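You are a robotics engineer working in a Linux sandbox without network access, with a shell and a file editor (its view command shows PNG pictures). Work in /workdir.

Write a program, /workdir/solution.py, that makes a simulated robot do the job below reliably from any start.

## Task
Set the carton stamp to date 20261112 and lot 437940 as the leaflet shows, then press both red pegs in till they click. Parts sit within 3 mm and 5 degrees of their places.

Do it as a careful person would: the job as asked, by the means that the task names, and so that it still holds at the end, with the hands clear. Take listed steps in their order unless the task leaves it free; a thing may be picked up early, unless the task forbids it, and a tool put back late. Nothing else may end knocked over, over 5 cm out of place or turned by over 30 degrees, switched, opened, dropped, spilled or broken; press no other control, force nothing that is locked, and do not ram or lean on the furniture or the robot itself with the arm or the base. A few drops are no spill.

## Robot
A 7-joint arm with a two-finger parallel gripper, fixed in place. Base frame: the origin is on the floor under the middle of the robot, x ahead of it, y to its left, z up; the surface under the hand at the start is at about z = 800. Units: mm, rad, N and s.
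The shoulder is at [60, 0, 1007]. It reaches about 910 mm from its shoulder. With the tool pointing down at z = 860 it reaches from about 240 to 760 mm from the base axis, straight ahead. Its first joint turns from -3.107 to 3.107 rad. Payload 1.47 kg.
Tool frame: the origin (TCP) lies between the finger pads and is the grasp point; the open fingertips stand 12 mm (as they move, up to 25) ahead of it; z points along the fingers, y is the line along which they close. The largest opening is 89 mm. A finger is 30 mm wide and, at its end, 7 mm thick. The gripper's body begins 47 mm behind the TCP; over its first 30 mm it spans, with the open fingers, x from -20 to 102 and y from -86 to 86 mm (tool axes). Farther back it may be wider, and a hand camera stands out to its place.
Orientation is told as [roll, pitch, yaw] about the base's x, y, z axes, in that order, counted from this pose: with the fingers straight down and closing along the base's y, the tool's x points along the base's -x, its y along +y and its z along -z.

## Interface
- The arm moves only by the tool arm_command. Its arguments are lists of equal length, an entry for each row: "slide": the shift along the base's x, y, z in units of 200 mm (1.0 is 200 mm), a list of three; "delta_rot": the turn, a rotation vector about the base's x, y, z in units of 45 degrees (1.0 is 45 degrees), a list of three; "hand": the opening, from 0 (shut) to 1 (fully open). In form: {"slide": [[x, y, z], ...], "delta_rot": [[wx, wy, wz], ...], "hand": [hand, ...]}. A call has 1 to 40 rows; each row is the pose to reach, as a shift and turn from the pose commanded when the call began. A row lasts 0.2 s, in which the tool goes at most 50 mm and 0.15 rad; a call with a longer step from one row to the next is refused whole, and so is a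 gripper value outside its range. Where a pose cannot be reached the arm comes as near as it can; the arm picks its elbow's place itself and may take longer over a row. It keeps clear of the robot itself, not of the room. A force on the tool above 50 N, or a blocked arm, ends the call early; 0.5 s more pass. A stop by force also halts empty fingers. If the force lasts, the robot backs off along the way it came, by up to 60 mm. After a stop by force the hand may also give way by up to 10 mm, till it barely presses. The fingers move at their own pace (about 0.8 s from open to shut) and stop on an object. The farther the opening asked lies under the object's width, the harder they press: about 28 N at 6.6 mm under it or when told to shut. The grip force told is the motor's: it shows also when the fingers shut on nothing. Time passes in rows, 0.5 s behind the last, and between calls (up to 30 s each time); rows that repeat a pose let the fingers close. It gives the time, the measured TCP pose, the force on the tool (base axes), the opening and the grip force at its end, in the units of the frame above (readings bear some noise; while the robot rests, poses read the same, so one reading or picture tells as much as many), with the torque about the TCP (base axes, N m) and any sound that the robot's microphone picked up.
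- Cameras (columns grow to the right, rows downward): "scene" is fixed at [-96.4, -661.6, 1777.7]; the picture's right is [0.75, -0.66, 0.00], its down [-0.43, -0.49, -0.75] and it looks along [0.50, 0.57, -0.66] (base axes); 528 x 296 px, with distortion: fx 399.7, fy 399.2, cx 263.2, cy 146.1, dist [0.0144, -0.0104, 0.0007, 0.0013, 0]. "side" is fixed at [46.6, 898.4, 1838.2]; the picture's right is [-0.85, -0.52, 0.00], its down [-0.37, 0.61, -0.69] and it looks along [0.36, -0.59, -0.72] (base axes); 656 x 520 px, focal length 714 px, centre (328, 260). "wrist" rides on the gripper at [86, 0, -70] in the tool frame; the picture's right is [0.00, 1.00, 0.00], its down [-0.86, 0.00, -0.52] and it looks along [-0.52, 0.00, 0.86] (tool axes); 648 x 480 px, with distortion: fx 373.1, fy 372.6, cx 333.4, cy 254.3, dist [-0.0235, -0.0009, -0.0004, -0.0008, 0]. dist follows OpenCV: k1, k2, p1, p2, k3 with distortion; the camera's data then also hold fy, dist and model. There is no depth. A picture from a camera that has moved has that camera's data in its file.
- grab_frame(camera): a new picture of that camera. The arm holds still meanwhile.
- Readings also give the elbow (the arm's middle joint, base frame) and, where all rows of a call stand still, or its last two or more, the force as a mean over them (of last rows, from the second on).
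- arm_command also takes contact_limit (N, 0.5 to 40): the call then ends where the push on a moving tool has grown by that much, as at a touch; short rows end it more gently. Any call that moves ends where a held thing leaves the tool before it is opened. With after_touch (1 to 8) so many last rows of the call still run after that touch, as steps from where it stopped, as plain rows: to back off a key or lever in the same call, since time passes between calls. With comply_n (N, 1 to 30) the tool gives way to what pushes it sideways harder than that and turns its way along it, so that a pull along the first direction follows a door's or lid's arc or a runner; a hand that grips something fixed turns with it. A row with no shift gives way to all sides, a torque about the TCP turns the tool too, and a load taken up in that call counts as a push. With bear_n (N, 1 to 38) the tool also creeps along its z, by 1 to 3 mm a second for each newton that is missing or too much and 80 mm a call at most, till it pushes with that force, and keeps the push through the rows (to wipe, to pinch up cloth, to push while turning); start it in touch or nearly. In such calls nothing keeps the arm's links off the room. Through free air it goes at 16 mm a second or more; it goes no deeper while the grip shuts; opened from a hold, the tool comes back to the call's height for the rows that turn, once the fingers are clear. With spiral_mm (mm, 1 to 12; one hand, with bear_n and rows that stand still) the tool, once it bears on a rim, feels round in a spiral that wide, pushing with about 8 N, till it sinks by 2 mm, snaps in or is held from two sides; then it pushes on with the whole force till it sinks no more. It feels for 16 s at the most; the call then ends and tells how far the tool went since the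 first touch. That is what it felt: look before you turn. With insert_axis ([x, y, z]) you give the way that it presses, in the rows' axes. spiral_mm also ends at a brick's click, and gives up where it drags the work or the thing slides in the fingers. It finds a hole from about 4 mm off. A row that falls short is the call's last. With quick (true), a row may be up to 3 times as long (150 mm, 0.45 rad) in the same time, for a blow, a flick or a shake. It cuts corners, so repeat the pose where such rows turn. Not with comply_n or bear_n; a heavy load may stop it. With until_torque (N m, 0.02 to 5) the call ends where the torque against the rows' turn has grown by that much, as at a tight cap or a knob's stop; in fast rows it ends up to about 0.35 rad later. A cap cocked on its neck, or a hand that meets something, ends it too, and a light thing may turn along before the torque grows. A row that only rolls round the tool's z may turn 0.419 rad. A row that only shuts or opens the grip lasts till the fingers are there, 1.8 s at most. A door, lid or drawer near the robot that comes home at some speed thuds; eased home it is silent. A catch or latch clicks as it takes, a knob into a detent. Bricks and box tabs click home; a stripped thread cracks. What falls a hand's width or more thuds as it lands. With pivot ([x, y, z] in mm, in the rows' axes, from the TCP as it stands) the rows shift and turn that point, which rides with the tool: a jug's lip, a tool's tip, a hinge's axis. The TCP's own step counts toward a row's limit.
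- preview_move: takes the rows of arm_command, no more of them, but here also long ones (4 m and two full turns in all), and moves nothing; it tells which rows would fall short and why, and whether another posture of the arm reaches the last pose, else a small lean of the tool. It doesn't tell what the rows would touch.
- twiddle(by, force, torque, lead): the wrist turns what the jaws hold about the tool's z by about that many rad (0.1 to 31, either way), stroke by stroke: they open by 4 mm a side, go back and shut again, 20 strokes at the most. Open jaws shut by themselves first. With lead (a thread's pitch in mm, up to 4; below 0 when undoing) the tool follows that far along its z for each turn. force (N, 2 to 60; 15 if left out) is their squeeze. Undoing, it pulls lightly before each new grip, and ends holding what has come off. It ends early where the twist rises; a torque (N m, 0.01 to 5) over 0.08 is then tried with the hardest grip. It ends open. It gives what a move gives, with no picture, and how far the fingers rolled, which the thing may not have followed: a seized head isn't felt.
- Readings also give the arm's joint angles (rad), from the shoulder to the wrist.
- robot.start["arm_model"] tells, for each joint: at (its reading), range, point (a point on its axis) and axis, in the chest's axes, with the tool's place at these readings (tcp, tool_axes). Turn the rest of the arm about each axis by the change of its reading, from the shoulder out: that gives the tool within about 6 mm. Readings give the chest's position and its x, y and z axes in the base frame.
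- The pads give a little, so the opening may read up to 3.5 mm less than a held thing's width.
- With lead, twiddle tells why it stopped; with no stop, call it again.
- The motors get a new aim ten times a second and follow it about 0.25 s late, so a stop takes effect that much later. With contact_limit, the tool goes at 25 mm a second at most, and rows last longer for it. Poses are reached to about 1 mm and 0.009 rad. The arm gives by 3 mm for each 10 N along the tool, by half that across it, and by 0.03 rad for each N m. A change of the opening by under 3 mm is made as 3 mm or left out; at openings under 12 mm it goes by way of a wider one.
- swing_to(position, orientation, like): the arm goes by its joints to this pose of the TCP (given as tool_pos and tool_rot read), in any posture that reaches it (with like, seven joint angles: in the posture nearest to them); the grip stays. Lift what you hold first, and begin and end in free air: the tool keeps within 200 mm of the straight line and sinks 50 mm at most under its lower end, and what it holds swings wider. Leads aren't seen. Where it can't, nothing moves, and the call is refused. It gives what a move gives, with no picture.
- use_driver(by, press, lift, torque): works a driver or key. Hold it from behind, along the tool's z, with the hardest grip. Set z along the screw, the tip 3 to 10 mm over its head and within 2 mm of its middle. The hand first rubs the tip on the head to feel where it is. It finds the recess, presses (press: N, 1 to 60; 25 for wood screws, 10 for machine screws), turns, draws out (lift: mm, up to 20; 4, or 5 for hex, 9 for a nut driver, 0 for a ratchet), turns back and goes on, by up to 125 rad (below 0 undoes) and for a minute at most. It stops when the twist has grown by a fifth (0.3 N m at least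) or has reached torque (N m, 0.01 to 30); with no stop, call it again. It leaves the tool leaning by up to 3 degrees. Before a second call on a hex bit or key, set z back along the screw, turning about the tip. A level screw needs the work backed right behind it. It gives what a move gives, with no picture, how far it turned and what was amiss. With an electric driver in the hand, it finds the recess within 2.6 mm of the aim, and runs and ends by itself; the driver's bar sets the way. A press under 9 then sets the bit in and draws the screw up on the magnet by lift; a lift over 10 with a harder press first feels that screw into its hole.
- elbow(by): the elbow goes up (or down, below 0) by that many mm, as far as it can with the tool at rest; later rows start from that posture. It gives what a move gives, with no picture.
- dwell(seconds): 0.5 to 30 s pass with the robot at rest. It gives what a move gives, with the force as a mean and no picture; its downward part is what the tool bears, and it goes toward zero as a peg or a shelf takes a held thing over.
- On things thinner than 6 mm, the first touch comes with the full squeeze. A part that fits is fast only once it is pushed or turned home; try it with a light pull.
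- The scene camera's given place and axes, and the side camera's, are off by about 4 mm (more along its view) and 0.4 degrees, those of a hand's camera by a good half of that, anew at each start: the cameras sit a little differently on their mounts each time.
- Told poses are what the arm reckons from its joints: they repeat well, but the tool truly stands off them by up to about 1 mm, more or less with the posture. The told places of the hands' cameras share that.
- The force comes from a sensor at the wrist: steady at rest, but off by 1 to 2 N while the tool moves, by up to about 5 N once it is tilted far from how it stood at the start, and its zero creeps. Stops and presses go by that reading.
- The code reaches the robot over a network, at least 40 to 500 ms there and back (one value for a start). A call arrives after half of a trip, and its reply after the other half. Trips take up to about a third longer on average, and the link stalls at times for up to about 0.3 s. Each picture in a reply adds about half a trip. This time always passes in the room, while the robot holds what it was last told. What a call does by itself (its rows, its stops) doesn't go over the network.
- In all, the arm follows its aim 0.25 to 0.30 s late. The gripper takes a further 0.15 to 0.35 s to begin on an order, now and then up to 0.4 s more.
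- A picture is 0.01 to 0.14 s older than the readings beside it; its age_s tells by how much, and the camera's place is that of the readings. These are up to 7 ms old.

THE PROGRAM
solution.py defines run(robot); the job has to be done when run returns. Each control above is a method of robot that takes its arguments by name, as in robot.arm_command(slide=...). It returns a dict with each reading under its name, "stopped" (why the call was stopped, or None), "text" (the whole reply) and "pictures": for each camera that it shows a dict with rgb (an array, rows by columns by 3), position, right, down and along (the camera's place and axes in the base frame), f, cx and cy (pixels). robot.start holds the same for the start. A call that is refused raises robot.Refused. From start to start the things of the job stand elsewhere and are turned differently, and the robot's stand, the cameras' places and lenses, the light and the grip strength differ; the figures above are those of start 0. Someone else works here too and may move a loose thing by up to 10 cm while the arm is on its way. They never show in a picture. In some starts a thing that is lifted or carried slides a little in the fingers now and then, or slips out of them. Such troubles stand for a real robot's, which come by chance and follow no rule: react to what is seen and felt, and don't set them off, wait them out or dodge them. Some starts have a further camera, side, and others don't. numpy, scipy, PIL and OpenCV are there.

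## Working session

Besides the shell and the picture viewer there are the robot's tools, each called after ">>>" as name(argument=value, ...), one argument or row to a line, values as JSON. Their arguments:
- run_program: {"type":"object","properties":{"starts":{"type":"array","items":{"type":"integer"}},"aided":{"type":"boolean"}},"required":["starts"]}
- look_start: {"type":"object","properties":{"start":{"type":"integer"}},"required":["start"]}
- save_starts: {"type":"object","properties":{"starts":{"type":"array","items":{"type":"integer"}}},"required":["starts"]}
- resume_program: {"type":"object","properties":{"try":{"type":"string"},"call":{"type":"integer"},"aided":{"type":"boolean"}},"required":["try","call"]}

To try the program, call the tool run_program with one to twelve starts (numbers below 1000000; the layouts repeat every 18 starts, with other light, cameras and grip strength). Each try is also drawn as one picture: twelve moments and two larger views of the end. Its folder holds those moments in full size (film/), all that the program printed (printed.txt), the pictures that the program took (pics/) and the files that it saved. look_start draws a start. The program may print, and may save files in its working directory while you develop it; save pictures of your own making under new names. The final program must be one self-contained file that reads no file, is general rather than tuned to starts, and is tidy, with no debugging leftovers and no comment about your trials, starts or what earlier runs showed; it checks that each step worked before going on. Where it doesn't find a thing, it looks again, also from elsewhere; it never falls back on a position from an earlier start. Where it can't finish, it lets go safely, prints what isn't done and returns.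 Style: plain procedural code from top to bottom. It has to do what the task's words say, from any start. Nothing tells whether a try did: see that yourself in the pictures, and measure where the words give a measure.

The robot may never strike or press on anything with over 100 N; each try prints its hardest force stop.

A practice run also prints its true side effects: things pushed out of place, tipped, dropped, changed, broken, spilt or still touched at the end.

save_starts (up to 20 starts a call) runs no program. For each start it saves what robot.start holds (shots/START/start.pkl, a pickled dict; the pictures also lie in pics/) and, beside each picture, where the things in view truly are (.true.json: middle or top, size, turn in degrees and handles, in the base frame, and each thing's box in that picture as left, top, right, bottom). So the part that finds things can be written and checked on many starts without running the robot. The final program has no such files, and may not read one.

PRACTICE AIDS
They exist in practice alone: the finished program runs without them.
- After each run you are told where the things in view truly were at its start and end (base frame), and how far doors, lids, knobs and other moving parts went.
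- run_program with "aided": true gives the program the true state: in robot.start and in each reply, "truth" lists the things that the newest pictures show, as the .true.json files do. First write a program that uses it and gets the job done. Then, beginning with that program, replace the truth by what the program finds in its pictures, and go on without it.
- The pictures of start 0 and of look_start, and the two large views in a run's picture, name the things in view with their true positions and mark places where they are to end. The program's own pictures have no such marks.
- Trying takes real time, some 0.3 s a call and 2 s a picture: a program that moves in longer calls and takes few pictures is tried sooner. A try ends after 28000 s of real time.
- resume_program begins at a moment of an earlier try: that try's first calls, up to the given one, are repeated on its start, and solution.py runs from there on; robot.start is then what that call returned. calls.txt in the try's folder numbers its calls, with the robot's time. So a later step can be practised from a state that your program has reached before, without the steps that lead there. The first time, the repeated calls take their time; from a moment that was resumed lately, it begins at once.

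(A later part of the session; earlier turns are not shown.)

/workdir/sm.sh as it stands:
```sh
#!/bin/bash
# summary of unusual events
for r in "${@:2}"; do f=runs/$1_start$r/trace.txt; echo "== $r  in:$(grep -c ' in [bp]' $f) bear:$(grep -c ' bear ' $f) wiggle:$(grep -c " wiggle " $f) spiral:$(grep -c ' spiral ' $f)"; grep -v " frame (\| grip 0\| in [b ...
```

>>> run_program(
  starts=[234,239,241,243,248,249,250,251,253,260,264,265],
)

```text
start 234: the program ran to its end; ended at 752 s after 441 calls; force stops 0; side effects: none; picture: runs/027_start234/film.png
truly, at the start (base frame, mm): brass stamp frame middle [627.0, 40.0, 817.0], turned -90.0 degrees; number two type block middle [761.0, 261.0, 815.0], turned 150.0 degrees; number zero type block middle [570.0, 471.0, 815.0], turned -156.0 degrees; number two type block middle [719.0, 455.0, 815.0], turned 165.0 degrees; number six type block middle [487.0, -70.0, 815.0], turned -88.0 degrees; number one type block middle [761.0, 92.0, 815.0], turned 175.0 degrees; number one type block middle [490.0, 149.0, 815.0], turned -5.0 degrees; number one type block middle [719.0, 127.0, 815.0], turned 171.0 degrees; number two type block middle [390.0, 100.0, 815.0], turned 159.0 degrees; number four type block middle [427.0, -76.0, 815.0], turned 10.0 degrees; number three type block middle [426.0, 27.0, 815.0], turned -67.0 degrees; number seven type block middle [455.0, -268.0, 815.0], turned 6.0 degrees; number nine type block middle [500.0, -222.0, 815.0], turned 113.0 degrees; number four type block middle [537.0, -6.0, 815.0], turned -9.0 degrees; number zero type block middle [671.0, 408.0, 815.0], turned 165.0 degrees; red locking peg middle [470.0, 316.0, 810.0], turned -130.0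 degrees
truly, at the end (base frame, mm): brass stamp frame middle [627.0, 40.0, 817.0], turned -90.0 degrees; number two type block middle [658.0, 89.0, 820.0], turned -90.0 degrees; number zero type block middle [602.0, -32.0, 820.0], turned -90.0 degrees; number two type block middle [658.0, -31.0, 820.0], turned -90.0 degrees; number six type block middle [658.0, 65.0, 820.0], turned -90.0 degrees; number one type block middle [658.0, 16.0, 820.0], turned -90.0 degrees; number one type block middle [658.0, -8.0, 820.0], turned -90.0 degrees; number one type block middle [658.0, 40.0, 820.0], turned -90.0 degrees; number two type block middle [658.0, 137.0, 820.0], turned -90.0 degrees; number four type block middle [602.0, -8.0, 820.0], turned -90.0 degrees; number three type block middle [602.0, 64.0, 820.0], turned -90.0 degrees; number seven type block middle [602.0, 40.0, 820.0], turned -90.0 degrees; number nine type block middle [602.0, 16.0, 820.0], turned -90.0 degrees; number four type block middle [602.0, 88.0, 820.0], turned -90.0 degrees; number zero type block middle [658.0, 112.0, 820.0], turned -90.0 degrees; red locking peg middle [602.0, -56.0, 825.0], turned -90.0 degrees
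The stamp is set to date 20261112 and lot 437940, and both pegs have clicked.

start 239: the program ran to its end; ended at 1027 s after 619 calls; force stops 0; side effects: none; picture: runs/027_start239/film.png
truly, at the start (base frame, mm): brass stamp frame middle [609.0, -88.0, 817.0], turned -96.0 degrees; number two type block middle [824.0, 277.0, 815.0], turned -169.0 degrees; number zero type block middle [737.0, 200.0, 815.0], turned 60.0 degrees; number two type block middle [491.0, 5.0, 815.0], turned 97.0 degrees; number six type block middle [578.0, -411.0, 815.0], turned -79.0 degrees; number one type block middle [719.0, -153.0, 815.0], turned -58.0 degrees; number one type block middle [458.0, 73.0, 815.0], turned -1.0 degrees; number one type block middle [638.0, 362.0, 815.0], turned 54.0 degrees; number two type block middle [585.0, 335.0, 815.0], turned 54.0 degrees; number four type block middle [782.0, -332.0, 815.0], turned -134.0 degrees; number three type block middle [396.0, -142.0, 815.0], turned 101.0 degrees; number seven type block middle [431.0, -370.0, 815.0], turned -104.0 degrees; number nine type block middle [453.0, -444.0, 815.0], turned 145.0 degrees; number four type block middle [630.0, -435.0, 815.0], turned 117.0 degrees; number zero type block middle [600.0, 187.0, 821.0], turned 173.0 degrees; red locking peg middle [430.0, 278.0, 810.0], turned -21.0 degrees
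truly, at the end (base frame, mm): brass stamp frame middle [609.0, -88.0, 817.0], turned -96.0 degrees; number two type block middle [645.0, -44.0, 820.0], turned -97.0 degrees; number zero type block middle [575.0, -157.0, 820.0], turned -96.0 degrees; number two type block middle [650.0, 4.0, 820.0], turned -96.0 degrees; number six type block middle [642.0, -67.0, 820.0], turned -96.0 degrees; number one type block middle [639.0, -92.0, 820.0], turned -96.0 degrees; number one type block middle [636.0, -115.0, 820.0], turned -96.0 degrees; number one type block middle [634.0, -139.0, 820.0], turned -96.0 degrees; number two type block middle [631.0, -163.0, 820.0], turned -96.0 degrees; number four type block middle [578.0, -133.0, 820.0], turned -96.0 degrees; number three type block middle [586.0, -61.0, 820.0], turned -96.0 degrees; number seven type block middle [584.0, -85.0, 820.0], turned -96.0 degrees; number nine type block middle [581.0, -110.0, 820.0], turned -96.0 degrees; number four type block middle [589.0, -38.0, 820.0], turned -97.0 degrees; number zero type block middle [647.0, -20.0, 820.0], turned -96.0 degrees; red locking peg middle [573.0, -181.0, 825.0], turned -97.0 degrees
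The stamp is set to date 20261112 and lot 437940, and both pegs have clicked.

start 241: the program ran to its end; ended at 726 s after 398 calls; force stops 0; side effects: none; picture: runs/027_start241/film.png
truly, at the start (base frame, mm): brass stamp frame middle [581.0, 11.0, 817.0], turned -88.0 degrees; number two type block middle [474.0, -25.0, 815.0], turned 93.0 degrees; number zero type block middle [419.0, 236.0, 815.0], turned -105.0 degrees; number two type block middle [510.0, 173.0, 815.0], turned -162.0 degrees; number six type block middle [827.0, -224.0, 815.0], turned -139.0 degrees; number one type block middle [475.0, 418.0, 815.0], turned 102.0 degrees; number one type block middle [436.0, 161.0, 815.0], turned 36.0 degrees; number one type block middle [740.0, 435.0, 815.0], turned 43.0 degrees; number two type block middle [446.0, 81.0, 815.0], turned 45.0 degrees; number four type block middle [613.0, -369.0, 815.0], turned -21.0 degrees; number three type block middle [479.0, 288.0, 815.0], turned 89.0 degrees; number seven type block middle [678.0, -103.0, 815.0], turned -167.0 degrees; number nine type block middle [423.0, -77.0, 815.0], turned 114.0 degrees; number four type block middle [735.0, 13.0, 815.0], turned 18.0 degrees; number zero type block middle [382.0, 123.0, 815.0], turned -134.0 degrees; red locking peg middle [739.0, -51.0, 810.0], turned -73.0 degrees
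truly, at the end (base frame, mm): brass stamp frame middle [581.0, 11.0, 817.0], turned -88.0 degrees; number two type block middle [608.0, 108.0, 820.0], turned -88.0 degrees; number zero type block middle [558.0, -62.0, 820.0], turned -88.0 degrees; number two type block middle [614.0, -60.0, 820.0], turned -88.0 degrees; number six type block middle [611.0, 36.0, 820.0], turned -88.0 degrees; number one type block middle [613.0, -11.0, 820.0], turned -88.0 degrees; number one type block middle [612.0, 12.0, 820.0], turned -88.0 degrees; number one type block middle [613.0, -36.0, 820.0], turned -88.0 degrees; number two type block middle [610.0, 60.0, 820.0], turned -88.0 degrees; number four type block middle [557.0, -38.0, 820.0], turned -88.0 degrees; number three type block middle [555.0, 34.0, 820.0], turned -88.0 degrees; number seven type block middle [556.0, 10.0, 820.0], turned -88.0 degrees; number nine type block middle [557.0, -14.0, 820.0], turned -88.0 degrees; number four type block middle [554.0, 58.0, 820.0], turned -87.0 degrees; number zero type block middle [608.0, 84.0, 820.0], turned -88.0 degrees; red locking peg middle [615.0, -84.0, 825.0], turned -86.0 degrees
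The stamp is set to date 20261112 and lot 437940, and both pegs have clicked.

start 243: the program ran to its end; ended at 999 s after 527 calls; force stops 0; side effects: none; picture: runs/027_start243/film.png
truly, at the start (base frame, mm): brass stamp frame middle [565.0, 316.0, 817.0], turned -43.0 degrees; number two type block middle [374.0, 290.0, 815.0], turned 139.0 degrees; number zero type block middle [219.0, 381.0, 815.0], turned 10.0 degrees; number two type block middle [253.0, 451.0, 815.0], turned 96.0 degrees; number six type block middle [766.0, -11.0, 815.0], turned 123.0 degrees; number one type block middle [371.0, 372.0, 815.0], turned -91.0 degrees; number one type block middle [164.0, 480.0, 815.0], turned 119.0 degrees; number one type block middle [560.0, 484.0, 815.0], turned 78.0 degrees; number two type block middle [454.0, 280.0, 815.0], turned -86.0 degrees; number four type block middle [624.0, 445.0, 815.0], turned 67.0 degrees; number three type block middle [492.0, 487.0, 810.0], turned -39.0 degrees; number seven type block middle [484.0, 177.0, 815.0], turned 160.0 degrees; number nine type block middle [486.0, 110.0, 815.0], turned 171.0 degrees; number four type block middle [863.0, 296.0, 815.0], turned 122.0 degrees; number zero type block middle [446.0, 647.0, 815.0], turned 124.0 degrees; red locking peg middle [434.0, 214.0, 810.0], turned 8.0 degrees
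truly, at the end (base frame, mm): brass stamp frame middle [565.0, 316.0, 817.0], turned -43.0 degrees; number two type block middle [550.0, 371.0, 820.0], turned -43.0 degrees; number zero type block middle [532.0, 387.0, 820.0], turned -43.0 degrees; number two type block middle [638.0, 290.0, 820.0], turned -43.0 degrees; number six type block middle [568.0, 355.0, 820.0], turned -43.0 degrees; number one type block middle [604.0, 322.0, 820.0], turned -43.0 degrees; number one type block middle [621.0, 306.0, 820.0], turned -43.0 degrees; number one type block middle [586.0, 338.0, 820.0], turned -43.0 degrees; number two type block middle [515.0, 403.0, 820.0], turned -43.0 degrees; number four type block middle [512.0, 330.0, 820.0], turned -43.0 degrees; number three type block middle [530.0, 314.0, 820.0], turned -42.0 degrees; number seven type block middle [548.0, 297.0, 820.0], turned -43.0 degrees; number nine type block middle [566.0, 281.0, 820.0], turned -43.0 degrees; number four type block middle [583.0, 265.0, 820.0], turned -43.0 degrees; number zero type block middle [601.0, 249.0, 820.0], turned -42.0 degrees; red locking peg middle [618.0, 232.0, 825.0], turned 137.0 degrees
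The stamp is set to date 20261112 and lot 437940, and both pegs have clicked.

start 248: the program ran to its end; ended at 1067 s after 551 calls; force stops 1, the hardest at 50 N; side effects: none; picture: runs/027_start248/film.png
truly, at the start (base frame, mm): brass stamp frame middle [592.0, -2.0, 817.0], turned -86.0 degrees; number two type block middle [635.0, 140.0, 810.0], turned 94.0 degrees; number zero type block middle [641.0, 261.0, 821.0], turned 7.0 degrees; number two type block middle [407.0, 118.0, 815.0], turned -167.0 degrees; number six type block middle [726.0, -146.0, 815.0], turned 163.0 degrees; number one type block middle [464.0, 349.0, 815.0], turned 62.0 degrees; number one type block middle [575.0, 139.0, 810.0], turned -89.0 degrees; number one type block middle [660.0, 389.0, 815.0], turned 154.0 degrees; number two type block middle [475.0, 19.0, 815.0], turned -15.0 degrees; number four type block middle [543.0, -161.0, 815.0], turned -12.0 degrees; number three type block middle [722.0, -57.0, 815.0], turned 84.0 degrees; number seven type block middle [628.0, -412.0, 815.0], turned 174.0 degrees; number nine type block middle [498.0, -102.0, 815.0], turned 179.0 degrees; number four type block middle [334.0, -179.0, 815.0], turned -77.0 degrees; number zero type block middle [703.0, 178.0, 821.0], turned -69.0 degrees; red locking peg middle [483.0, -206.0, 810.0], turned 156.0 degrees
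truly, at the end (base frame, mm): brass stamp frame middle [592.0, -2.0, 817.0], turned -86.0 degrees; number two type block middle [629.0, -72.0, 820.0], turned -86.0 degrees; number zero type block middle [573.0, -76.0, 820.0], turned -86.0 degrees; number two type block middle [620.0, 48.0, 820.0], turned -86.0 degrees; number six type block middle [621.0, 24.0, 820.0], turned -86.0 degrees; number one type block middle [623.0, 0.0, 820.0], turned -86.0 degrees; number one type block middle [627.0, -47.0, 820.0], turned -86.0 degrees; number one type block middle [625.0, -23.0, 820.0], turned -86.0 degrees; number two type block middle [616.0, 96.0, 820.0], turned -86.0 degrees; number four type block middle [564.0, 44.0, 820.0], turned -85.0 degrees; number three type block middle [565.0, 20.0, 820.0], turned -86.0 degrees; number seven type block middle [568.0, -4.0, 820.0], turned -85.0 degrees; number nine type block middle [569.0, -28.0, 820.0], turned -85.0 degrees; number four type block middle [571.0, -52.0, 820.0], turned -86.0 degrees; number zero type block middle [617.0, 72.0, 820.0], turned -86.0 degrees; red locking peg middle [575.0, -100.0, 825.0], turned -86.0 degrees
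The stamp is set to date 20261112 and lot 437940, and both pegs have clicked.

start 249: the program ran to its end; ended at 656 s after 408 calls; force stops 0; side effects: none; picture: runs/027_start249/film.png
truly, at the start (base frame, mm): brass stamp frame middle [579.0, 20.0, 817.0], turned -97.0 degrees; number two type block middle [377.0, 168.0, 815.0], turned 72.0 degrees; number zero type block middle [578.0, 229.0, 821.0], turned -22.0 degrees; number two type block middle [548.0, 354.0, 815.0], turned 48.0 degrees; number six type block middle [647.0, -147.0, 815.0], turned -63.0 degrees; number one type block middle [397.0, 292.0, 815.0], turned 151.0 degrees; number one type block middle [633.0, 396.0, 815.0], turned 91.0 degrees; number one type block middle [686.0, 82.0, 815.0], turned 33.0 degrees; number two type block middle [701.0, 27.0, 815.0], turned -136.0 degrees; number four type block middle [511.0, -395.0, 815.0], turned 61.0 degrees; number three type block middle [764.0, 325.0, 815.0], turned 18.0 degrees; number seven type block middle [541.0, -144.0, 815.0], turned 41.0 degrees; number nine type block middle [445.0, -211.0, 815.0], turned -25.0 degrees; number four type block middle [435.0, -265.0, 815.0], turned -30.0 degrees; number zero type block middle [509.0, 269.0, 815.0], turned -138.0 degrees; red locking peg middle [425.0, -14.0, 810.0], turned 178.0 degrees
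truly, at the end (base frame, mm): brass stamp frame middle [579.0, 20.0, 817.0], turned -97.0 degrees; number two type block middle [615.0, 64.0, 820.0], turned -97.0 degrees; number zero type block middle [617.0, 87.0, 820.0], turned -97.0 degrees; number two type block middle [601.0, -56.0, 820.0], turned -97.0 degrees; number six type block middle [612.0, 40.0, 820.0], turned -96.0 degrees; number one type block middle [606.0, -7.0, 820.0], turned -97.0 degrees; number one type block middle [604.0, -32.0, 820.0], turned -98.0 degrees; number one type block middle [609.0, 16.0, 820.0], turned -97.0 degrees; number two type block middle [620.0, 111.0, 820.0], turned -97.0 degrees; number four type block middle [548.0, -25.0, 820.0], turned -97.0 degrees; number three type block middle [556.0, 47.0, 820.0], turned -97.0 degrees; number seven type block middle [553.0, 22.0, 820.0], turned -96.0 degrees; number nine type block middle [551.0, -2.0, 820.0], turned -96.0 degrees; number four type block middle [559.0, 71.0, 820.0], turned -97.0 degrees; number zero type block middle [545.0, -49.0, 820.0], turned -96.0 degrees; red locking peg middle [599.0, -79.0, 825.0], turned -97.0 degrees
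The stamp is set to date 20261112 and lot 437940, and both pegs have clicked.

start 250: the program ran to its end; ended at 699 s after 447 calls; force stops 1, the hardest at 50 N; side effects: none; picture: runs/027_start250/film.png
truly, at the start (base frame, mm): brass stamp frame middle [627.0, -60.0, 817.0], turned -90.0 degrees; number two type block middle [683.0, 238.0, 821.0], turned 111.0 degrees; number zero type block middle [728.0, -52.0, 815.0], turned 165.0 degrees; number two type block middle [451.0, 87.0, 815.0], turned -167.0 degrees; number six type block middle [460.0, 12.0, 815.0], turned -74.0 degrees; number one type block middle [575.0, 330.0, 815.0], turned 83.0 degrees; number one type block middle [745.0, 62.0, 815.0], turned -41.0 degrees; number one type block middle [518.0, 66.0, 815.0], turned 8.0 degrees; number two type block middle [539.0, -64.0, 815.0], turned -38.0 degrees; number four type block middle [651.0, -445.0, 815.0], turned 33.0 degrees; number three type block middle [779.0, 268.0, 815.0], turned -124.0 degrees; number seven type block middle [496.0, -124.0, 815.0], turned 173.0 degrees; number nine type block middle [736.0, -212.0, 815.0], turned 78.0 degrees; number four type block middle [591.0, -212.0, 815.0], turned -112.0 degrees; number zero type block middle [754.0, 180.0, 815.0], turned -83.0 degrees; red locking peg middle [530.0, -191.0, 810.0], turned -116.0 degrees
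truly, at the end (base frame, mm): brass stamp frame middle [627.0, -60.0, 817.0], turned -90.0 degrees; number two type block middle [658.0, -132.0, 820.0], turned -90.0 degrees; number zero type block middle [658.0, 13.0, 820.0], turned -90.0 degrees; number two type block middle [658.0, -11.0, 820.0], turned -90.0 degrees; number six type block middle [658.0, -36.0, 820.0], turned -90.0 degrees; number one type block middle [658.0, -107.0, 820.0], turned -90.0 degrees; number one type block middle [658.0, -84.0, 820.0], turned -90.0 degrees; number one type block middle [658.0, -59.0, 820.0], turned -90.0 degrees; number two type block middle [658.0, 36.0, 820.0], turned -92.0 degrees; number four type block middle [602.0, -108.0, 820.0], turned -90.0 degrees; number three type block middle [602.0, -36.0, 820.0], turned -91.0 degrees; number seven type block middle [602.0, -59.0, 820.0], turned -90.0 degrees; number nine type block middle [602.0, -84.0, 820.0], turned -90.0 degrees; number four type block middle [602.0, -12.0, 820.0], turned -90.0 degrees; number zero type block middle [602.0, -132.0, 820.0], turned -90.0 degrees; red locking peg middle [602.0, -156.0, 825.0], turned -89.0 degrees
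The stamp is set to date 20261112 and lot 437940, and both pegs have clicked.

start 251: the program ran to its end; ended at 822 s after 521 calls; force stops 0; side effects: none; picture: runs/027_start251/film.png
truly, at the start (base frame, mm): brass stamp frame middle [380.0, 365.0, 817.0], turned 31.0 degrees; number two type block middle [413.0, 614.0, 815.0], turned 61.0 degrees; number zero type block middle [264.0, 699.0, 821.0], turned -128.0 degrees; number two type block middle [175.0, 620.0, 821.0], turned 120.0 degrees; number six type block middle [620.0, 119.0, 815.0], turned -139.0 degrees; number one type block middle [201.0, 780.0, 815.0], turned -78.0 degrees; number one type block middle [356.0, 514.0, 815.0], turned 108.0 degrees; number one type block middle [285.0, 815.0, 815.0], turned 0.0 degrees; number two type block middle [379.0, 588.0, 815.0], turned 58.0 degrees; number four type block middle [427.0, 149.0, 815.0], turned -140.0 degrees; number three type block middle [551.0, 473.0, 815.0], turned 43.0 degrees; number seven type block middle [506.0, 211.0, 815.0], turned -131.0 degrees; number nine type block middle [641.0, 202.0, 815.0], turned 57.0 degrees; number four type block middle [535.0, 71.0, 815.0], turned 86.0 degrees; number zero type block middle [173.0, 438.0, 815.0], turned 26.0 degrees; red locking peg middle [100.0, 477.0, 810.0], turned -118.0 degrees
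truly, at the end (base frame, mm): brass stamp frame middle [380.0, 365.0, 817.0], turned 31.0 degrees; number two type block middle [323.0, 367.0, 820.0], turned 30.0 degrees; number zero type block middle [455.0, 380.0, 820.0], turned 31.0 degrees; number two type block middle [426.0, 428.0, 820.0], turned 32.0 degrees; number six type block middle [344.0, 379.0, 820.0], turned 31.0 degrees; number one type block middle [385.0, 404.0, 820.0], turned 31.0 degrees; number one type block middle [365.0, 391.0, 820.0], turned 30.0 degrees; number one type block middle [405.0, 416.0, 820.0], turned 29.0 degrees; number two type block middle [282.0, 342.0, 820.0], turned 31.0 degrees; number four type block middle [434.0, 367.0, 820.0], turned 31.0 degrees; number three type block middle [372.0, 331.0, 820.0], turned 30.0 degrees; number seven type block middle [393.0, 343.0, 820.0], turned 30.0 degrees; number nine type block middle [413.0, 355.0, 820.0], turned 31.0 degrees; number four type block middle [351.0, 318.0, 820.0], turned 31.0 degrees; number zero type block middle [303.0, 355.0, 820.0], turned 31.0 degrees; red locking peg middle [475.0, 392.0, 825.0], turned -149.0 degrees
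The stamp is set to date 20261112 and lot 437940, and both pegs have clicked.

start 253: the program ran to its end; ended at 990 s after 475 calls; force stops 0; side effects: none; picture: runs/027_start253/film.png
truly, at the start (base frame, mm): brass stamp frame middle [673.0, 10.0, 817.0], turned 86.0 degrees; number two type block middle [544.0, 119.0, 815.0], turned -2.0 degrees; number zero type block middle [447.0, 223.0, 815.0], turned 35.0 degrees; number two type block middle [549.0, 400.0, 815.0], turned -60.0 degrees; number six type block middle [681.0, -360.0, 815.0], turned 73.0 degrees; number one type block middle [558.0, 177.0, 815.0], turned 98.0 degrees; number one type block middle [471.0, 91.0, 815.0], turned 176.0 degrees; number one type block middle [690.0, 403.0, 815.0], turned 143.0 degrees; number two type block middle [823.0, 336.0, 815.0], turned 13.0 degrees; number four type block middle [572.0, -11.0, 815.0], turned -39.0 degrees; number three type block middle [510.0, 286.0, 815.0], turned -30.0 degrees; number seven type block middle [476.0, -145.0, 815.0], turned -21.0 degrees; number nine type block middle [570.0, 45.0, 815.0], turned 143.0 degrees; number four type block middle [497.0, 17.0, 815.0], turned 103.0 degrees; number zero type block middle [618.0, 253.0, 821.0], turned 86.0 degrees; red locking peg middle [402.0, 124.0, 810.0], turned -60.0 degrees
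truly, at the end (base frame, mm): brass stamp frame middle [673.0, 10.0, 817.0], turned 86.0 degrees; number two type block middle [636.0, -83.0, 820.0], turned 86.0 degrees; number zero type block middle [703.0, 81.0, 820.0], turned 86.0 degrees; number two type block middle [640.0, -36.0, 820.0], turned 86.0 degrees; number six type block middle [641.0, -12.0, 820.0], turned 87.0 degrees; number one type block middle [642.0, 12.0, 820.0], turned 86.0 degrees; number one type block middle [644.0, 36.0, 820.0], turned 87.0 degrees; number one type block middle [645.0, 60.0, 820.0], turned 86.0 degrees; number two type block middle [647.0, 84.0, 820.0], turned 87.0 degrees; number four type block middle [695.0, -39.0, 820.0], turned 87.0 degrees; number three type block middle [697.0, -16.0, 820.0], turned 86.0 degrees; number seven type block middle [698.0, 9.0, 820.0], turned 86.0 degrees; number nine type block middle [700.0, 33.0, 820.0], turned 86.0 degrees; number four type block middle [701.0, 56.0, 820.0], turned 87.0 degrees; number zero type block middle [638.0, -59.0, 820.0], turned 86.0 degrees; red locking peg middle [649.0, 108.0, 825.0], turned 85.0 degrees
The stamp is set to date 20261112 and lot 437940, and both pegs have clicked.

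start 260: the program ran to its end; ended at 796 s after 478 calls; force stops 0; side effects: none; picture: runs/027_start260/film.png
truly, at the start (base frame, mm): brass stamp frame middle [628.0, 114.0, 817.0], turned -89.0 degrees; number two type block middle [597.0, 543.0, 815.0], turned -161.0 degrees; number zero type block middle [691.0, 508.0, 815.0], turned 44.0 degrees; number two type block middle [364.0, 236.0, 815.0], turned 24.0 degrees; number six type block middle [772.0, 51.0, 815.0], turned -180.0 degrees; number one type block middle [532.0, 110.0, 815.0], turned 85.0 degrees; number one type block middle [683.0, 277.0, 815.0], turned 94.0 degrees; number one type block middle [727.0, 236.0, 815.0], turned -104.0 degrees; number two type block middle [501.0, 294.0, 815.0], turned -50.0 degrees; number four type block middle [462.0, -50.0, 815.0], turned -175.0 degrees; number three type block middle [502.0, 394.0, 810.0], turned -147.0 degrees; number seven type block middle [434.0, 23.0, 815.0], turned -48.0 degrees; number nine type block middle [732.0, 185.0, 815.0], turned -173.0 degrees; number four type block middle [773.0, -168.0, 815.0], turned -11.0 degrees; number zero type block middle [460.0, 432.0, 815.0], turned 134.0 degrees; red locking peg middle [413.0, 152.0, 810.0], turned -179.0 degrees
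truly, at the end (base frame, mm): brass stamp frame middle [628.0, 114.0, 817.0], turned -89.0 degrees; number two type block middle [660.0, 43.0, 820.0], turned -89.0 degrees; number zero type block middle [604.0, 42.0, 820.0], turned -89.0 degrees; number two type block middle [658.0, 163.0, 820.0], turned -89.0 degrees; number six type block middle [658.0, 139.0, 820.0], turned -89.0 degrees; number one type block middle [659.0, 115.0, 820.0], turned -89.0 degrees; number one type block middle [660.0, 66.0, 820.0], turned -89.0 degrees; number one type block middle [659.0, 91.0, 820.0], turned -89.0 degrees; number two type block middle [657.0, 211.0, 820.0], turned -89.0 degrees; number four type block middle [602.0, 162.0, 820.0], turned -89.0 degrees; number three type block middle [602.0, 138.0, 820.0], turned -89.0 degrees; number seven type block middle [603.0, 113.0, 820.0], turned -89.0 degrees; number nine type block middle [604.0, 89.0, 820.0], turned -89.0 degrees; number four type block middle [604.0, 66.0, 820.0], turned -89.0 degrees; number zero type block middle [658.0, 187.0, 820.0], turned -89.0 degrees; red locking peg middle [605.0, 18.0, 825.0], turned -89.0 degrees
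The stamp is set to date 20261112 and lot 437940, and both pegs have clicked.

start 264: the program ran to its end; ended at 853 s after 531 calls; force stops 1, the hardest at 50 N; side effects: none; picture: runs/027_start264/film.png
truly, at the start (base frame, mm): brass stamp frame middle [763.0, 21.0, 817.0], turned -94.0 degrees; number two type block middle [552.0, -46.0, 815.0], turned -32.0 degrees; number zero type block middle [518.0, 170.0, 815.0], turned 94.0 degrees; number two type block middle [607.0, 454.0, 815.0], turned -34.0 degrees; number six type block middle [601.0, 88.0, 815.0], turned -67.0 degrees; number one type block middle [851.0, 269.0, 815.0], turned -168.0 degrees; number one type block middle [645.0, -42.0, 815.0], turned -137.0 degrees; number one type block middle [654.0, 167.0, 815.0], turned 40.0 degrees; number two type block middle [642.0, 401.0, 810.0], turned -83.0 degrees; number four type block middle [685.0, -317.0, 815.0], turned 109.0 degrees; number three type block middle [730.0, 360.0, 821.0], turned 118.0 degrees; number seven type block middle [770.0, -346.0, 815.0], turned -133.0 degrees; number nine type block middle [602.0, -90.0, 815.0], turned -74.0 degrees; number four type block middle [544.0, -163.0, 815.0], turned -49.0 degrees; number zero type block middle [613.0, 30.0, 815.0], turned 66.0 degrees; red locking peg middle [538.0, 95.0, 810.0], turned 162.0 degrees
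truly, at the end (base frame, mm): brass stamp frame middle [747.0, 21.0, 817.0], turned -95.0 degrees; number two type block middle [787.0, 114.0, 820.0], turned -95.0 degrees; number zero type block middle [715.0, -48.0, 820.0], turned -96.0 degrees; number two type block middle [782.0, 66.0, 820.0], turned -95.0 degrees; number six type block middle [780.0, 42.0, 820.0], turned -95.0 degrees; number one type block middle [773.0, -30.0, 820.0], turned -95.0 degrees; number one type block middle [778.0, 18.0, 820.0], turned -95.0 degrees; number one type block middle [775.0, -6.0, 820.0], turned -95.0 degrees; number two type block middle [771.0, -53.0, 820.0], turned -95.0 degrees; number four type block middle [717.0, -24.0, 820.0], turned -95.0 degrees; number three type block middle [725.0, 47.0, 820.0], turned -95.0 degrees; number seven type block middle [722.0, 24.0, 820.0], turned -96.0 degrees; number nine type block middle [720.0, 0.0, 820.0], turned -95.0 degrees; number four type block middle [727.0, 71.0, 820.0], turned -96.0 degrees; number zero type block middle [785.0, 90.0, 820.0], turned -95.0 degrees; red locking peg middle [769.0, -77.0, 825.0], turned -96.0 degrees
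The stamp is set to date 20261112 and lot 437940, and both pegs have clicked.

start 265: the program ran to its end; ended at 799 s after 440 calls; force stops 0; side effects: none; picture: runs/027_start265/film.png
truly, at the start (base frame, mm): brass stamp frame middle [556.0, 330.0, 817.0], turned -45.0 degrees; number two type block middle [705.0, 314.0, 815.0], turned 115.0 degrees; number zero type block middle [277.0, 331.0, 815.0], turned -97.0 degrees; number two type block middle [442.0, 435.0, 818.0], turned 27.0 degrees; number six type block middle [729.0, 277.0, 815.0], turned 131.0 degrees; number one type block middle [416.0, 207.0, 815.0], turned -21.0 degrees; number one type block middle [429.0, 267.0, 815.0], turned -170.0 degrees; number one type block middle [357.0, 343.0, 815.0], turned -139.0 degrees; number two type block middle [281.0, 646.0, 815.0], turned 18.0 degrees; number four type block middle [547.0, 155.0, 815.0], turned 86.0 degrees; number three type block middle [490.0, 247.0, 815.0], turned 35.0 degrees; number seven type block middle [624.0, -17.0, 815.0], turned -48.0 degrees; number nine type block middle [358.0, 187.0, 815.0], turned -9.0 degrees; number four type block middle [888.0, 207.0, 815.0], turned 164.0 degrees; number zero type block middle [328.0, 485.0, 821.0], turned -137.0 degrees; red locking peg middle [552.0, 554.0, 810.0], turned 169.0 degrees
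truly, at the end (base frame, mm): brass stamp frame middle [556.0, 330.0, 817.0], turned -45.0 degrees; number two type block middle [629.0, 301.0, 820.0], turned -45.0 degrees; number zero type block middle [590.0, 261.0, 820.0], turned -45.0 degrees; number two type block middle [544.0, 386.0, 820.0], turned -45.0 degrees; number six type block middle [561.0, 369.0, 820.0], turned -45.0 degrees; number one type block middle [595.0, 335.0, 820.0], turned -45.0 degrees; number one type block middle [578.0, 352.0, 820.0], turned -45.0 degrees; number one type block middle [612.0, 318.0, 820.0], turned -45.0 degrees; number two type block middle [510.0, 420.0, 820.0], turned -45.0 degrees; number four type block middle [505.0, 346.0, 820.0], turned -45.0 degrees; number three type block middle [522.0, 330.0, 820.0], turned -45.0 degrees; number seven type block middle [539.0, 312.0, 820.0], turned -45.0 degrees; number nine type block middle [556.0, 295.0, 820.0], turned -45.0 degrees; number four type block middle [572.0, 279.0, 820.0], turned -45.0 degrees; number zero type block middle [527.0, 403.0, 820.0], turned -45.0 degrees; red locking peg middle [607.0, 245.0, 825.0], turned -45.0 degrees
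The stamp is set to date 20261112 and lot 437940, and both pegs have clicked.
```

```bash
cd /workdir && N=24 ./sm.sh 027 234 239 241 243 248 249 250 251 253 260 264 265 | grep -v "gripped\|SLID 0.[6-9]"
```

```text
== 234  in:16 bear:3 wiggle:7 spiral:0
315s L50 gone block 3 [426. 27. 815.] [0.]
315s L50 changed
== 239  in:16 bear:6 wiggle:11 spiral:2
125s L23 LOST 2 [653. 100. 892.] 
182s L32 LOST 6 [ 618. -326. 892.] 
200s L36 take 6 0.84 False [ 0. -0.1 0. ] [ 600. -365. 822.] lean 1 open 41
200s L36 examine block 6 [ 600. -365. 822.]
310s L56 examine block None [640. 84. 814.]
322s L60 identify block None [0.53 0.44 0.44 0.4 0.4 0.4 ] 96 [642.7 89.2 819.5] [-0.07 0.88 -0.47]
345s L62 LOST None [ 472. -189. 889.] 
355s L65 examine block 5 [ 629. -258. 822.]
372s L69 examine block 8 [ 570. -259. 821.]
385s L73 identify block 8 [0.56 0.55 0.54 0.53 0.53 0.53] 96 [ 570.5 -258. 823.4] [-0.13 0.02 0.99]
385s L73 examine block 5 [ 629. -258. 821.]
403s L77 examine block 8 [ 569. -258. 821.]
418s L81 examine block None [ 431. -101. 814.]
431s L85 identify block None [0.67 0.67 0.66 0.59 0.59 0.46] 96 [ 431.2 -101.4 810.1] [-1. -0.01 -0.02
487s L91 examine block None [ 471. -280. 815.]
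529s L100 take 4 0.75 False [-0.2 -0.2 0. ] [ 781. -330. 813.] lean 20 open 32
529s L100 examine block 4 [ 781. -330. 813.]
541s L104 identify block 4 [0.61 0.6 0.59 0.59 0.58 0.56] 96 [ 781.2 -330.1 813.9] [-0.03 -0.05 1. ]
541s L104 examine block 4 [ 630. -434. 814.]
558s L108 identify block 4 [0.63 0.62 0.61 0.61 0.61 0.61] 96 [ 629.5 -433.3 814.2] [-0.01 -0.01 1. ]
591s L113 take 3 0.78 False [-0.1 0. 0. ] [ 386. -140. 814.] lean 0 open 41
591s L113 examine block 3 [ 386. -140. 814.]
598s L116 SWING REFUSED [ 424. -139. 923.] [ 349. -141. 923.] [-0.319, 0.094, 0.023, 2.033, -0.119, 1.4
== 241  in:16 bear:3 wiggle:2 spiral:0
656s L91 frame lost 0.7 [ 87. 81. 50. 79. 25. 97. 12. 102. 1.]
667s L94 refound 0.92 [-0.6 -0.6]
== 243  in:17 bear:5 wiggle:8 spiral:1
154s L26 gone block 6 [767. -10. 813.] [0.]
154s L26 changed
357s L53 examine block None [491. 485. 814.]
372s L57 identify block 3 [0.8 0.8 0.41 0.39 0.19 0.19] 16 [491.2 487.9 810.8] [-1. 0.01 -0.01]
683s L95 LOST None [547. 130. 885.] 
801s L111 SLID 0.54 [-1.8 -0.4 0.8] [ 0.3 1.6 -1.6]
== 248  in:16 bear:5 wiggle:3 spiral:0
255s L37 examine block 3 [723. -58. 815.]
271s L41 examine block None [575. 137. 814.]
288s L45 identify block None [0.67 0.67 0.67 0.66 0.65 0.6 ] 96 [575.8 138.5 810.1] [-1. 0. 0.]
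327s L48 examine block None [635. 139. 814.]
342s L52 identify block None [0.69 0.67 0.67 0.67 0.42 0.42] 96 [635.6 139.3 810. ] [-1. 0.02 0.01]
440s L61 examine block None [470. 321. 815.]
735s L104 identify peg None [ 0.72 0.72 0.29 0.27 0.02 -0.01] 16 [411.7 -23. 810. ] [-1. 0. -0.
788s L109 LOST None [471. 327. 917.] 
== 249  in:16 bear:3 wiggle:1 spiral:0
445s L77 gone peg None [696. -93. 809.] [0.]
445s L77 changed
605s L101 SLID 0.49 [ 5. 0.6 -3.2] [-0.1 10. 0.3]
== 250  in:16 bear:5 wiggle:14 spiral:0
111s L22 gone block 2 [451. 87. 813.] [0.]
111s L22 changed
366s L62 take 9 0.76 False [ 0.1 -0.5 0. ] [ 737. -213. 814.] lean 1 open 41
366s L62 examine block 9 [ 737. -213. 814.]
377s L66 identify block 9 [0.65 0.63 0.62 0.62 0.62 0.62] 96 [ 736.2 -210.7 814.3] [ 0.04 -0.02 1. ]
== 251  in:16 bear:8 wiggle:5 spiral:0
325s L53 LOST 4 [471. 205. 891.] 
431s L70 LOST 9 [592. 260. 892.] 
443s L73 examine block None [662. 198. 814.]
456s L77 identify block 9 [0.73 0.72 0.49 0.49 0.48 0.48] 16 [659.1 204.1 815. ] [ 0.01 1. -0.03]
728s L118 take peg 0.23 True [-0. 0.1 0. ] [230. 440. 810.] lean 60 open 41
== 253  in:16 bear:13 wiggle:25 spiral:2
141s L21 BLOCKED 2 [823. 338. 815.] 0.1
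141s L21 examine block 2 [823. 338. 815.]
335s L42 bad width 0.0
== 260  in:16 bear:2 wiggle:1 spiral:0
132s L25 BLOCKED 6 [773. 52. 814.] 0.1
321s L53 examine block None [501. 394. 814.]
334s L57 identify block 3 [0.74 0.72 0.46 0.45 0.21 0.12] 16 [502.3 395.2 810.5] [-1. 0.01 -0.03]
347s L59 LOST 3 [462. 388. 882.] 
360s L62 gone block 3 [451. 392. 815.] [0. 0.]
360s L62 examine block None [463. 364. 814.]
373s L66 identify block 3 [0.76 0.76 0.46 0.46 0.44 0.44] 16 [463.6 364.9 814.6] [ 0. -1. -0.]
604s L100 LOST None [553. 197. 899.] 
== 264  in:16 bear:3 wiggle:2 spiral:0
74s L14 dragged [-43. -1.3 -0. ] [-39.9 -1.2 0. ] [9.4, -0.3, 0.1]
297s L50 examine block None [640. 401. 814.]
308s L54 identify block 2 [0.89 0.89 0.37 0.36 0.36 0.34] 16 [642.4 401.1 809.5] [ 1. 0.02 -0.02]
680s L110 SLID 0.37 [-4.3 0.1 -4.2] [ 0. 12.6 -0.1]
774s L122 SLID 0.59 [-0.4 -0.1 4.1] [-0. 23.4 0.1]
831s L127 SHORT None [-6.1 1.3 -1. ] [-13.4, 0.5, 3.5] [0.171, 0.885, -0.024, 1.084, 0.019, 1.185, 1.801
831s L127 dragged [31.7 1. -0. ] [25.6 2.3 -1. ] [-13.4, 0.5, 3.5]
835s L127 SHORT None [ 5.5 -0.7 1.5] [0.3, 0.2, 0.4] [0.171, 0.866, -0.028, 0.965, 0.016, 1.311, 1.777]
== 265  in:16 bear:3 wiggle:0 spiral:0
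99s L17 take 2 0.54 False [ 0. -0. 0.] [443. 431. 817.] lean 4 open 41
99s L17 examine block 2 [443. 431. 817.]
114s L21 identify block 2 [0.84 0.83 0.79 0.68 0.54 0.54] 96 [441.6 435. 817.7] [0.02 0.36 0.93]
```

```bash
cd /workdir && grep "frame (\| in [bp]\|wiggle\|spiral\|sits" runs/027_start253/trace.txt | grep -v SHORT | cut -c1-100 | sed 's/  */ /g' | head -64; grep "frame \[" runs/027_start253/trace.txt;  grep -n "take peg 0.23" -A8 runs/027_start251/trace.txt | cut -c1-130
```

```text
90s L16 frame (30.5, 0) 0.69 [ 0.4 -0.4 0.3]
96s L16 in block [ 0. -0.2 18.4] [-0.1 0.4 9.8] [-0.3, -0.3, -0.2] lean 0 27.9 ["stopped in row 7
106s L17 sits 0.87 [ 0.4 0.9 -0.1] 1.3
129s L20 frame (30.5, 1) 0.78 [ 0. -0.1 0.5]
134s L20 in block [-0.2 -0.2 17.5] [0. 0.4 9.9] [0.0, -0.3, -0.5] lean 0 27.9 ["stopped in row 7: t
141s L21 sits 0.9 [0.4 0.5 0.1] 1.3
189s L28 frame (30.5, 2) 0.78 [-0.3 0.4 0.2]
198s L28 in block [-0.5 -0.3 18.9] [-0.6 0.2 0.3] [-0.4, -1.0, 0.5] lean 0 27.9 ["stopped in row 9
202s L29 sits 0.91 [ 0.2 0.2 -0. ] 1.2
225s L32 frame (30.5, 3) 0.78 [0. 0.2 0.2]
230s L32 in block [ 0.2 0. 18.7] [-0.9 0. 10.5] [-0.1, -1.3, 0.5] lean 20 27.9 ["stopped in row 
234s L32 wiggle [-0.8 0.2 10.6] [-5.7, -3.2, 11.6]
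236s L32 wiggle [-1. -0.4 10.4] [-6.7, -2.8, 11.8]
238s L32 wiggle [-1.4 0.5 1.5] [-2.4, -3.1, 3.5]
245s L33 sits 0.8 [ 0.2 0.2 -0. ] 1.3
265s L36 frame (30.5, 4) 0.79 [-0.1 -0.4 0.3]
271s L36 in block [ 0.2 -0.1 17.9] [-0.4 -0.2 0.5] [-1.7, 0.0, 2.9] lean 0 27.9 []
276s L37 sits 0.84 [ 0.1 0.6 -0.1] 1.5
298s L40 frame (30.5, 5) 0.85 [0.1 0.5 0.3]
306s L40 in block [ 0.6 -0.5 18. ] [-0.1 -0.1 10.5] [-0.3, 0.2, -0.1] lean 0 27.9 ["stopped in row 6
310s L40 wiggle [-0.1 0. 10.3] [-7.6, -0.3, 12.8]
312s L40 wiggle [ 0.4 0.2 10.1] [-9.1, 0.7, 13.7]
314s L40 wiggle [0.2 0.6 2.3] [-5.8, 0.0, 9.5]
319s L41 sits 0.76 [-0.4 0.7 0.4] 1.9
405s L51 frame (30.5, 6) 0.74 [ 3.3 0.2 -0. ]
414s L51 in block [ 0.3 0.6 18.4] [-0.3 -0.1 10.5] [-0.5, -0.2, 0.2] lean 1 27.9 ["stopped in row 6
422s L52 sits 0.87 [0.2 0.8 0.3] 1.7
447s L55 frame (30.5, 7) 0.85 [-0.2 0. 0.3]
453s L55 in block [ 0.1 -0. 17.6] [-0.1 -0. 9.5] [-0.3, 0.1, 0.1] lean 30 27.9 ["stopped in row 6
459s L56 sits 0.95 [-0.1 0.3 0.2] 0.6
481s L59 frame (-25.5, 2) 0.77 [ 0.8 -0.2 0.2]
487s L59 in block [-0.1 -0.1 18.1] [-0.7 0.5 9.9] [-1.0, -0.1, 0.1] lean 0 27.9 ["stopped in row 6
497s L60 sits 0.91 [0.3 0.5 0.1] 1.2
523s L63 frame (-25.5, 3) 0.74 [0.1 0.1 0.6]
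530s L63 in block [ 0.1 0.2 18. ] [-0.3 -0.4 10.3] [-0.6, -0.3, 0.5] lean 0 27.9 ["stopped in row 6
534s L63 wiggle [-0.1 -0.3 10.2] [-6.4, 1.4, 10.8]
536s L63 wiggle [ 0.4 0. 10.1] [-9.6, 1.5, 11.8]
538s L63 wiggle [ 0.4 0. 10. ] [-9.6, 2.1, 12.0]
540s L63 wiggle [0.6 0. 9.9] [-9.3, 1.9, 12.8]
542s L63 wiggle [ 0.1 -0.1 9.9] [-8.6, 1.8, 11.6]
544s L63 spiral [ 0.4 1.1 -0.6] [0.9, 0.3, 0.7] ['mean force: [-2.26, 0.93, 7.51]', 'the tool went 
548s L64 sits 0.71 [-0.1 0.2 0. ] 0.4
571s L67 frame (-25.5, 4) 0.75 [-0.1 -0.6 0. ]
576s L67 in block [-0.1 0.3 18.7] [-0.3 -0.6 9.1] [-0.1, 0.2, 0.3] lean 1 27.9 ["stopped in row 7:
586s L68 sits 0.79 [ 0.5 0.6 -0. ] 0.8
607s L71 frame (-25.5, 5) 0.74 [ 0.3 -0.6 0.1]
616s L71 in block [ 0.2 -0.7 17.4] [ 0.1 -0.4 10.5] [-0.4, -0.2, 0.0] lean 0 27.9 ["stopped in row 7
620s L71 wiggle [ 0.2 0. 10.3] [-8.5, 0.1, 12.8]
622s L71 wiggle [-0.2 -0.3 10.2] [-7.9, -1.4, 11.9]
624s L71 wiggle [-0.7 -0. 10.2] [-6.6, -0.7, 11.2]
626s L71 wiggle [-0.8 0.2 9.8] [-8.9, -1.5, 11.4]
628s L71 wiggle [-0.9 0.2 9.7] [-9.0, -1.6, 12.0]
645s L71 spiral [-0.1 -0.2 -0.2] [-5.1, -5.3, 8.6] ['mean force: [-2.82, -3.67, 7.88]', 'the tool we
653s L72 sits 0.91 [0.5 0.3 0.1] 1.3
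672s L75 frame (-25.5, 6) 0.74 [-0.9 0.4 -0.2]
679s L75 in block [-0.1 -0.3 17.5] [ 0.7 0.2 12.1] [-0.8, 0.3, 0.5] lean 0 27.9 ["stopped in row 6:
683s L75 wiggle [ 1.1 0.5 12. ] [-6.9, 1.1, 11.2]
685s L75 wiggle [0.8 0.6 3.3] [0.2, 1.4, 0.3]
689s L76 sits 0.9 [ 0.2 0.3 -0. ] 1.1
708s L79 frame (-25.5, 7) 0.68 [-0.2 -0.1 -0.5]
717s L79 in block [-0.4 0. 18.2] [-0.1 0. 0.3] [-2.3, 0.2, 3.4] lean 0 27.9 []
722s L80 sits 0.92 [ 0.1 0.3 -0.1] 1.2
737s L83 sits 0.83 [ 0.5 0.6 -0.4] 1.0
737s L83 sits 0.79 [ 0.5 0.2 -0.6] 0.4
0s L0 find_frame [676.  10.] 2.8 2
30s L9 find_frame [671.  12.] 6.9 9
51s L13 frame [673.   11.4] [0.78 0.78 0.78 0.78 0.78 0.78 0.78] [-1.5  0.4 -1. ] [0.05 0.16]
209:728s L118 take peg 0.23 True [-0.   0.1  0. ] [230. 440. 810.] lean 60 open 41
210-728s L118 examine peg None [230. 440. 810.]
211-738s L122 identify peg None [0.6  0.6  0.58 0.57 0.31 0.31] 96 [223.2 440.1 810.3] [-1.    0.    0.04]
212-753s L123 take peg 0.5 True [-0.4  0.3  0. ] [223. 440. 810.] lean 58 open 41
213-759s L124 gripped 0.44 [0. 0. 0.] [-0.2  0.2 -0.3] [ 0.5 -0.3 -0. ] [-0.3 -0.  -0.1] 27.9
214-768s L125 grip 0.53 0.44 0.1 [ 0. -0.  0.]
215-772s L125 SHORT stopped in row 7: the force on the tool changed by as much as was asked; the commanded pose now lies on the ro
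216-772s L125 down [0.5 0.3 1. ] [0.1, -0.7, 0.1] lean 30 0
217-779s L126 take peg 0.62 True [-0.4 -1.2  0. ] [230. 439. 815.] lean 0 open 29
```

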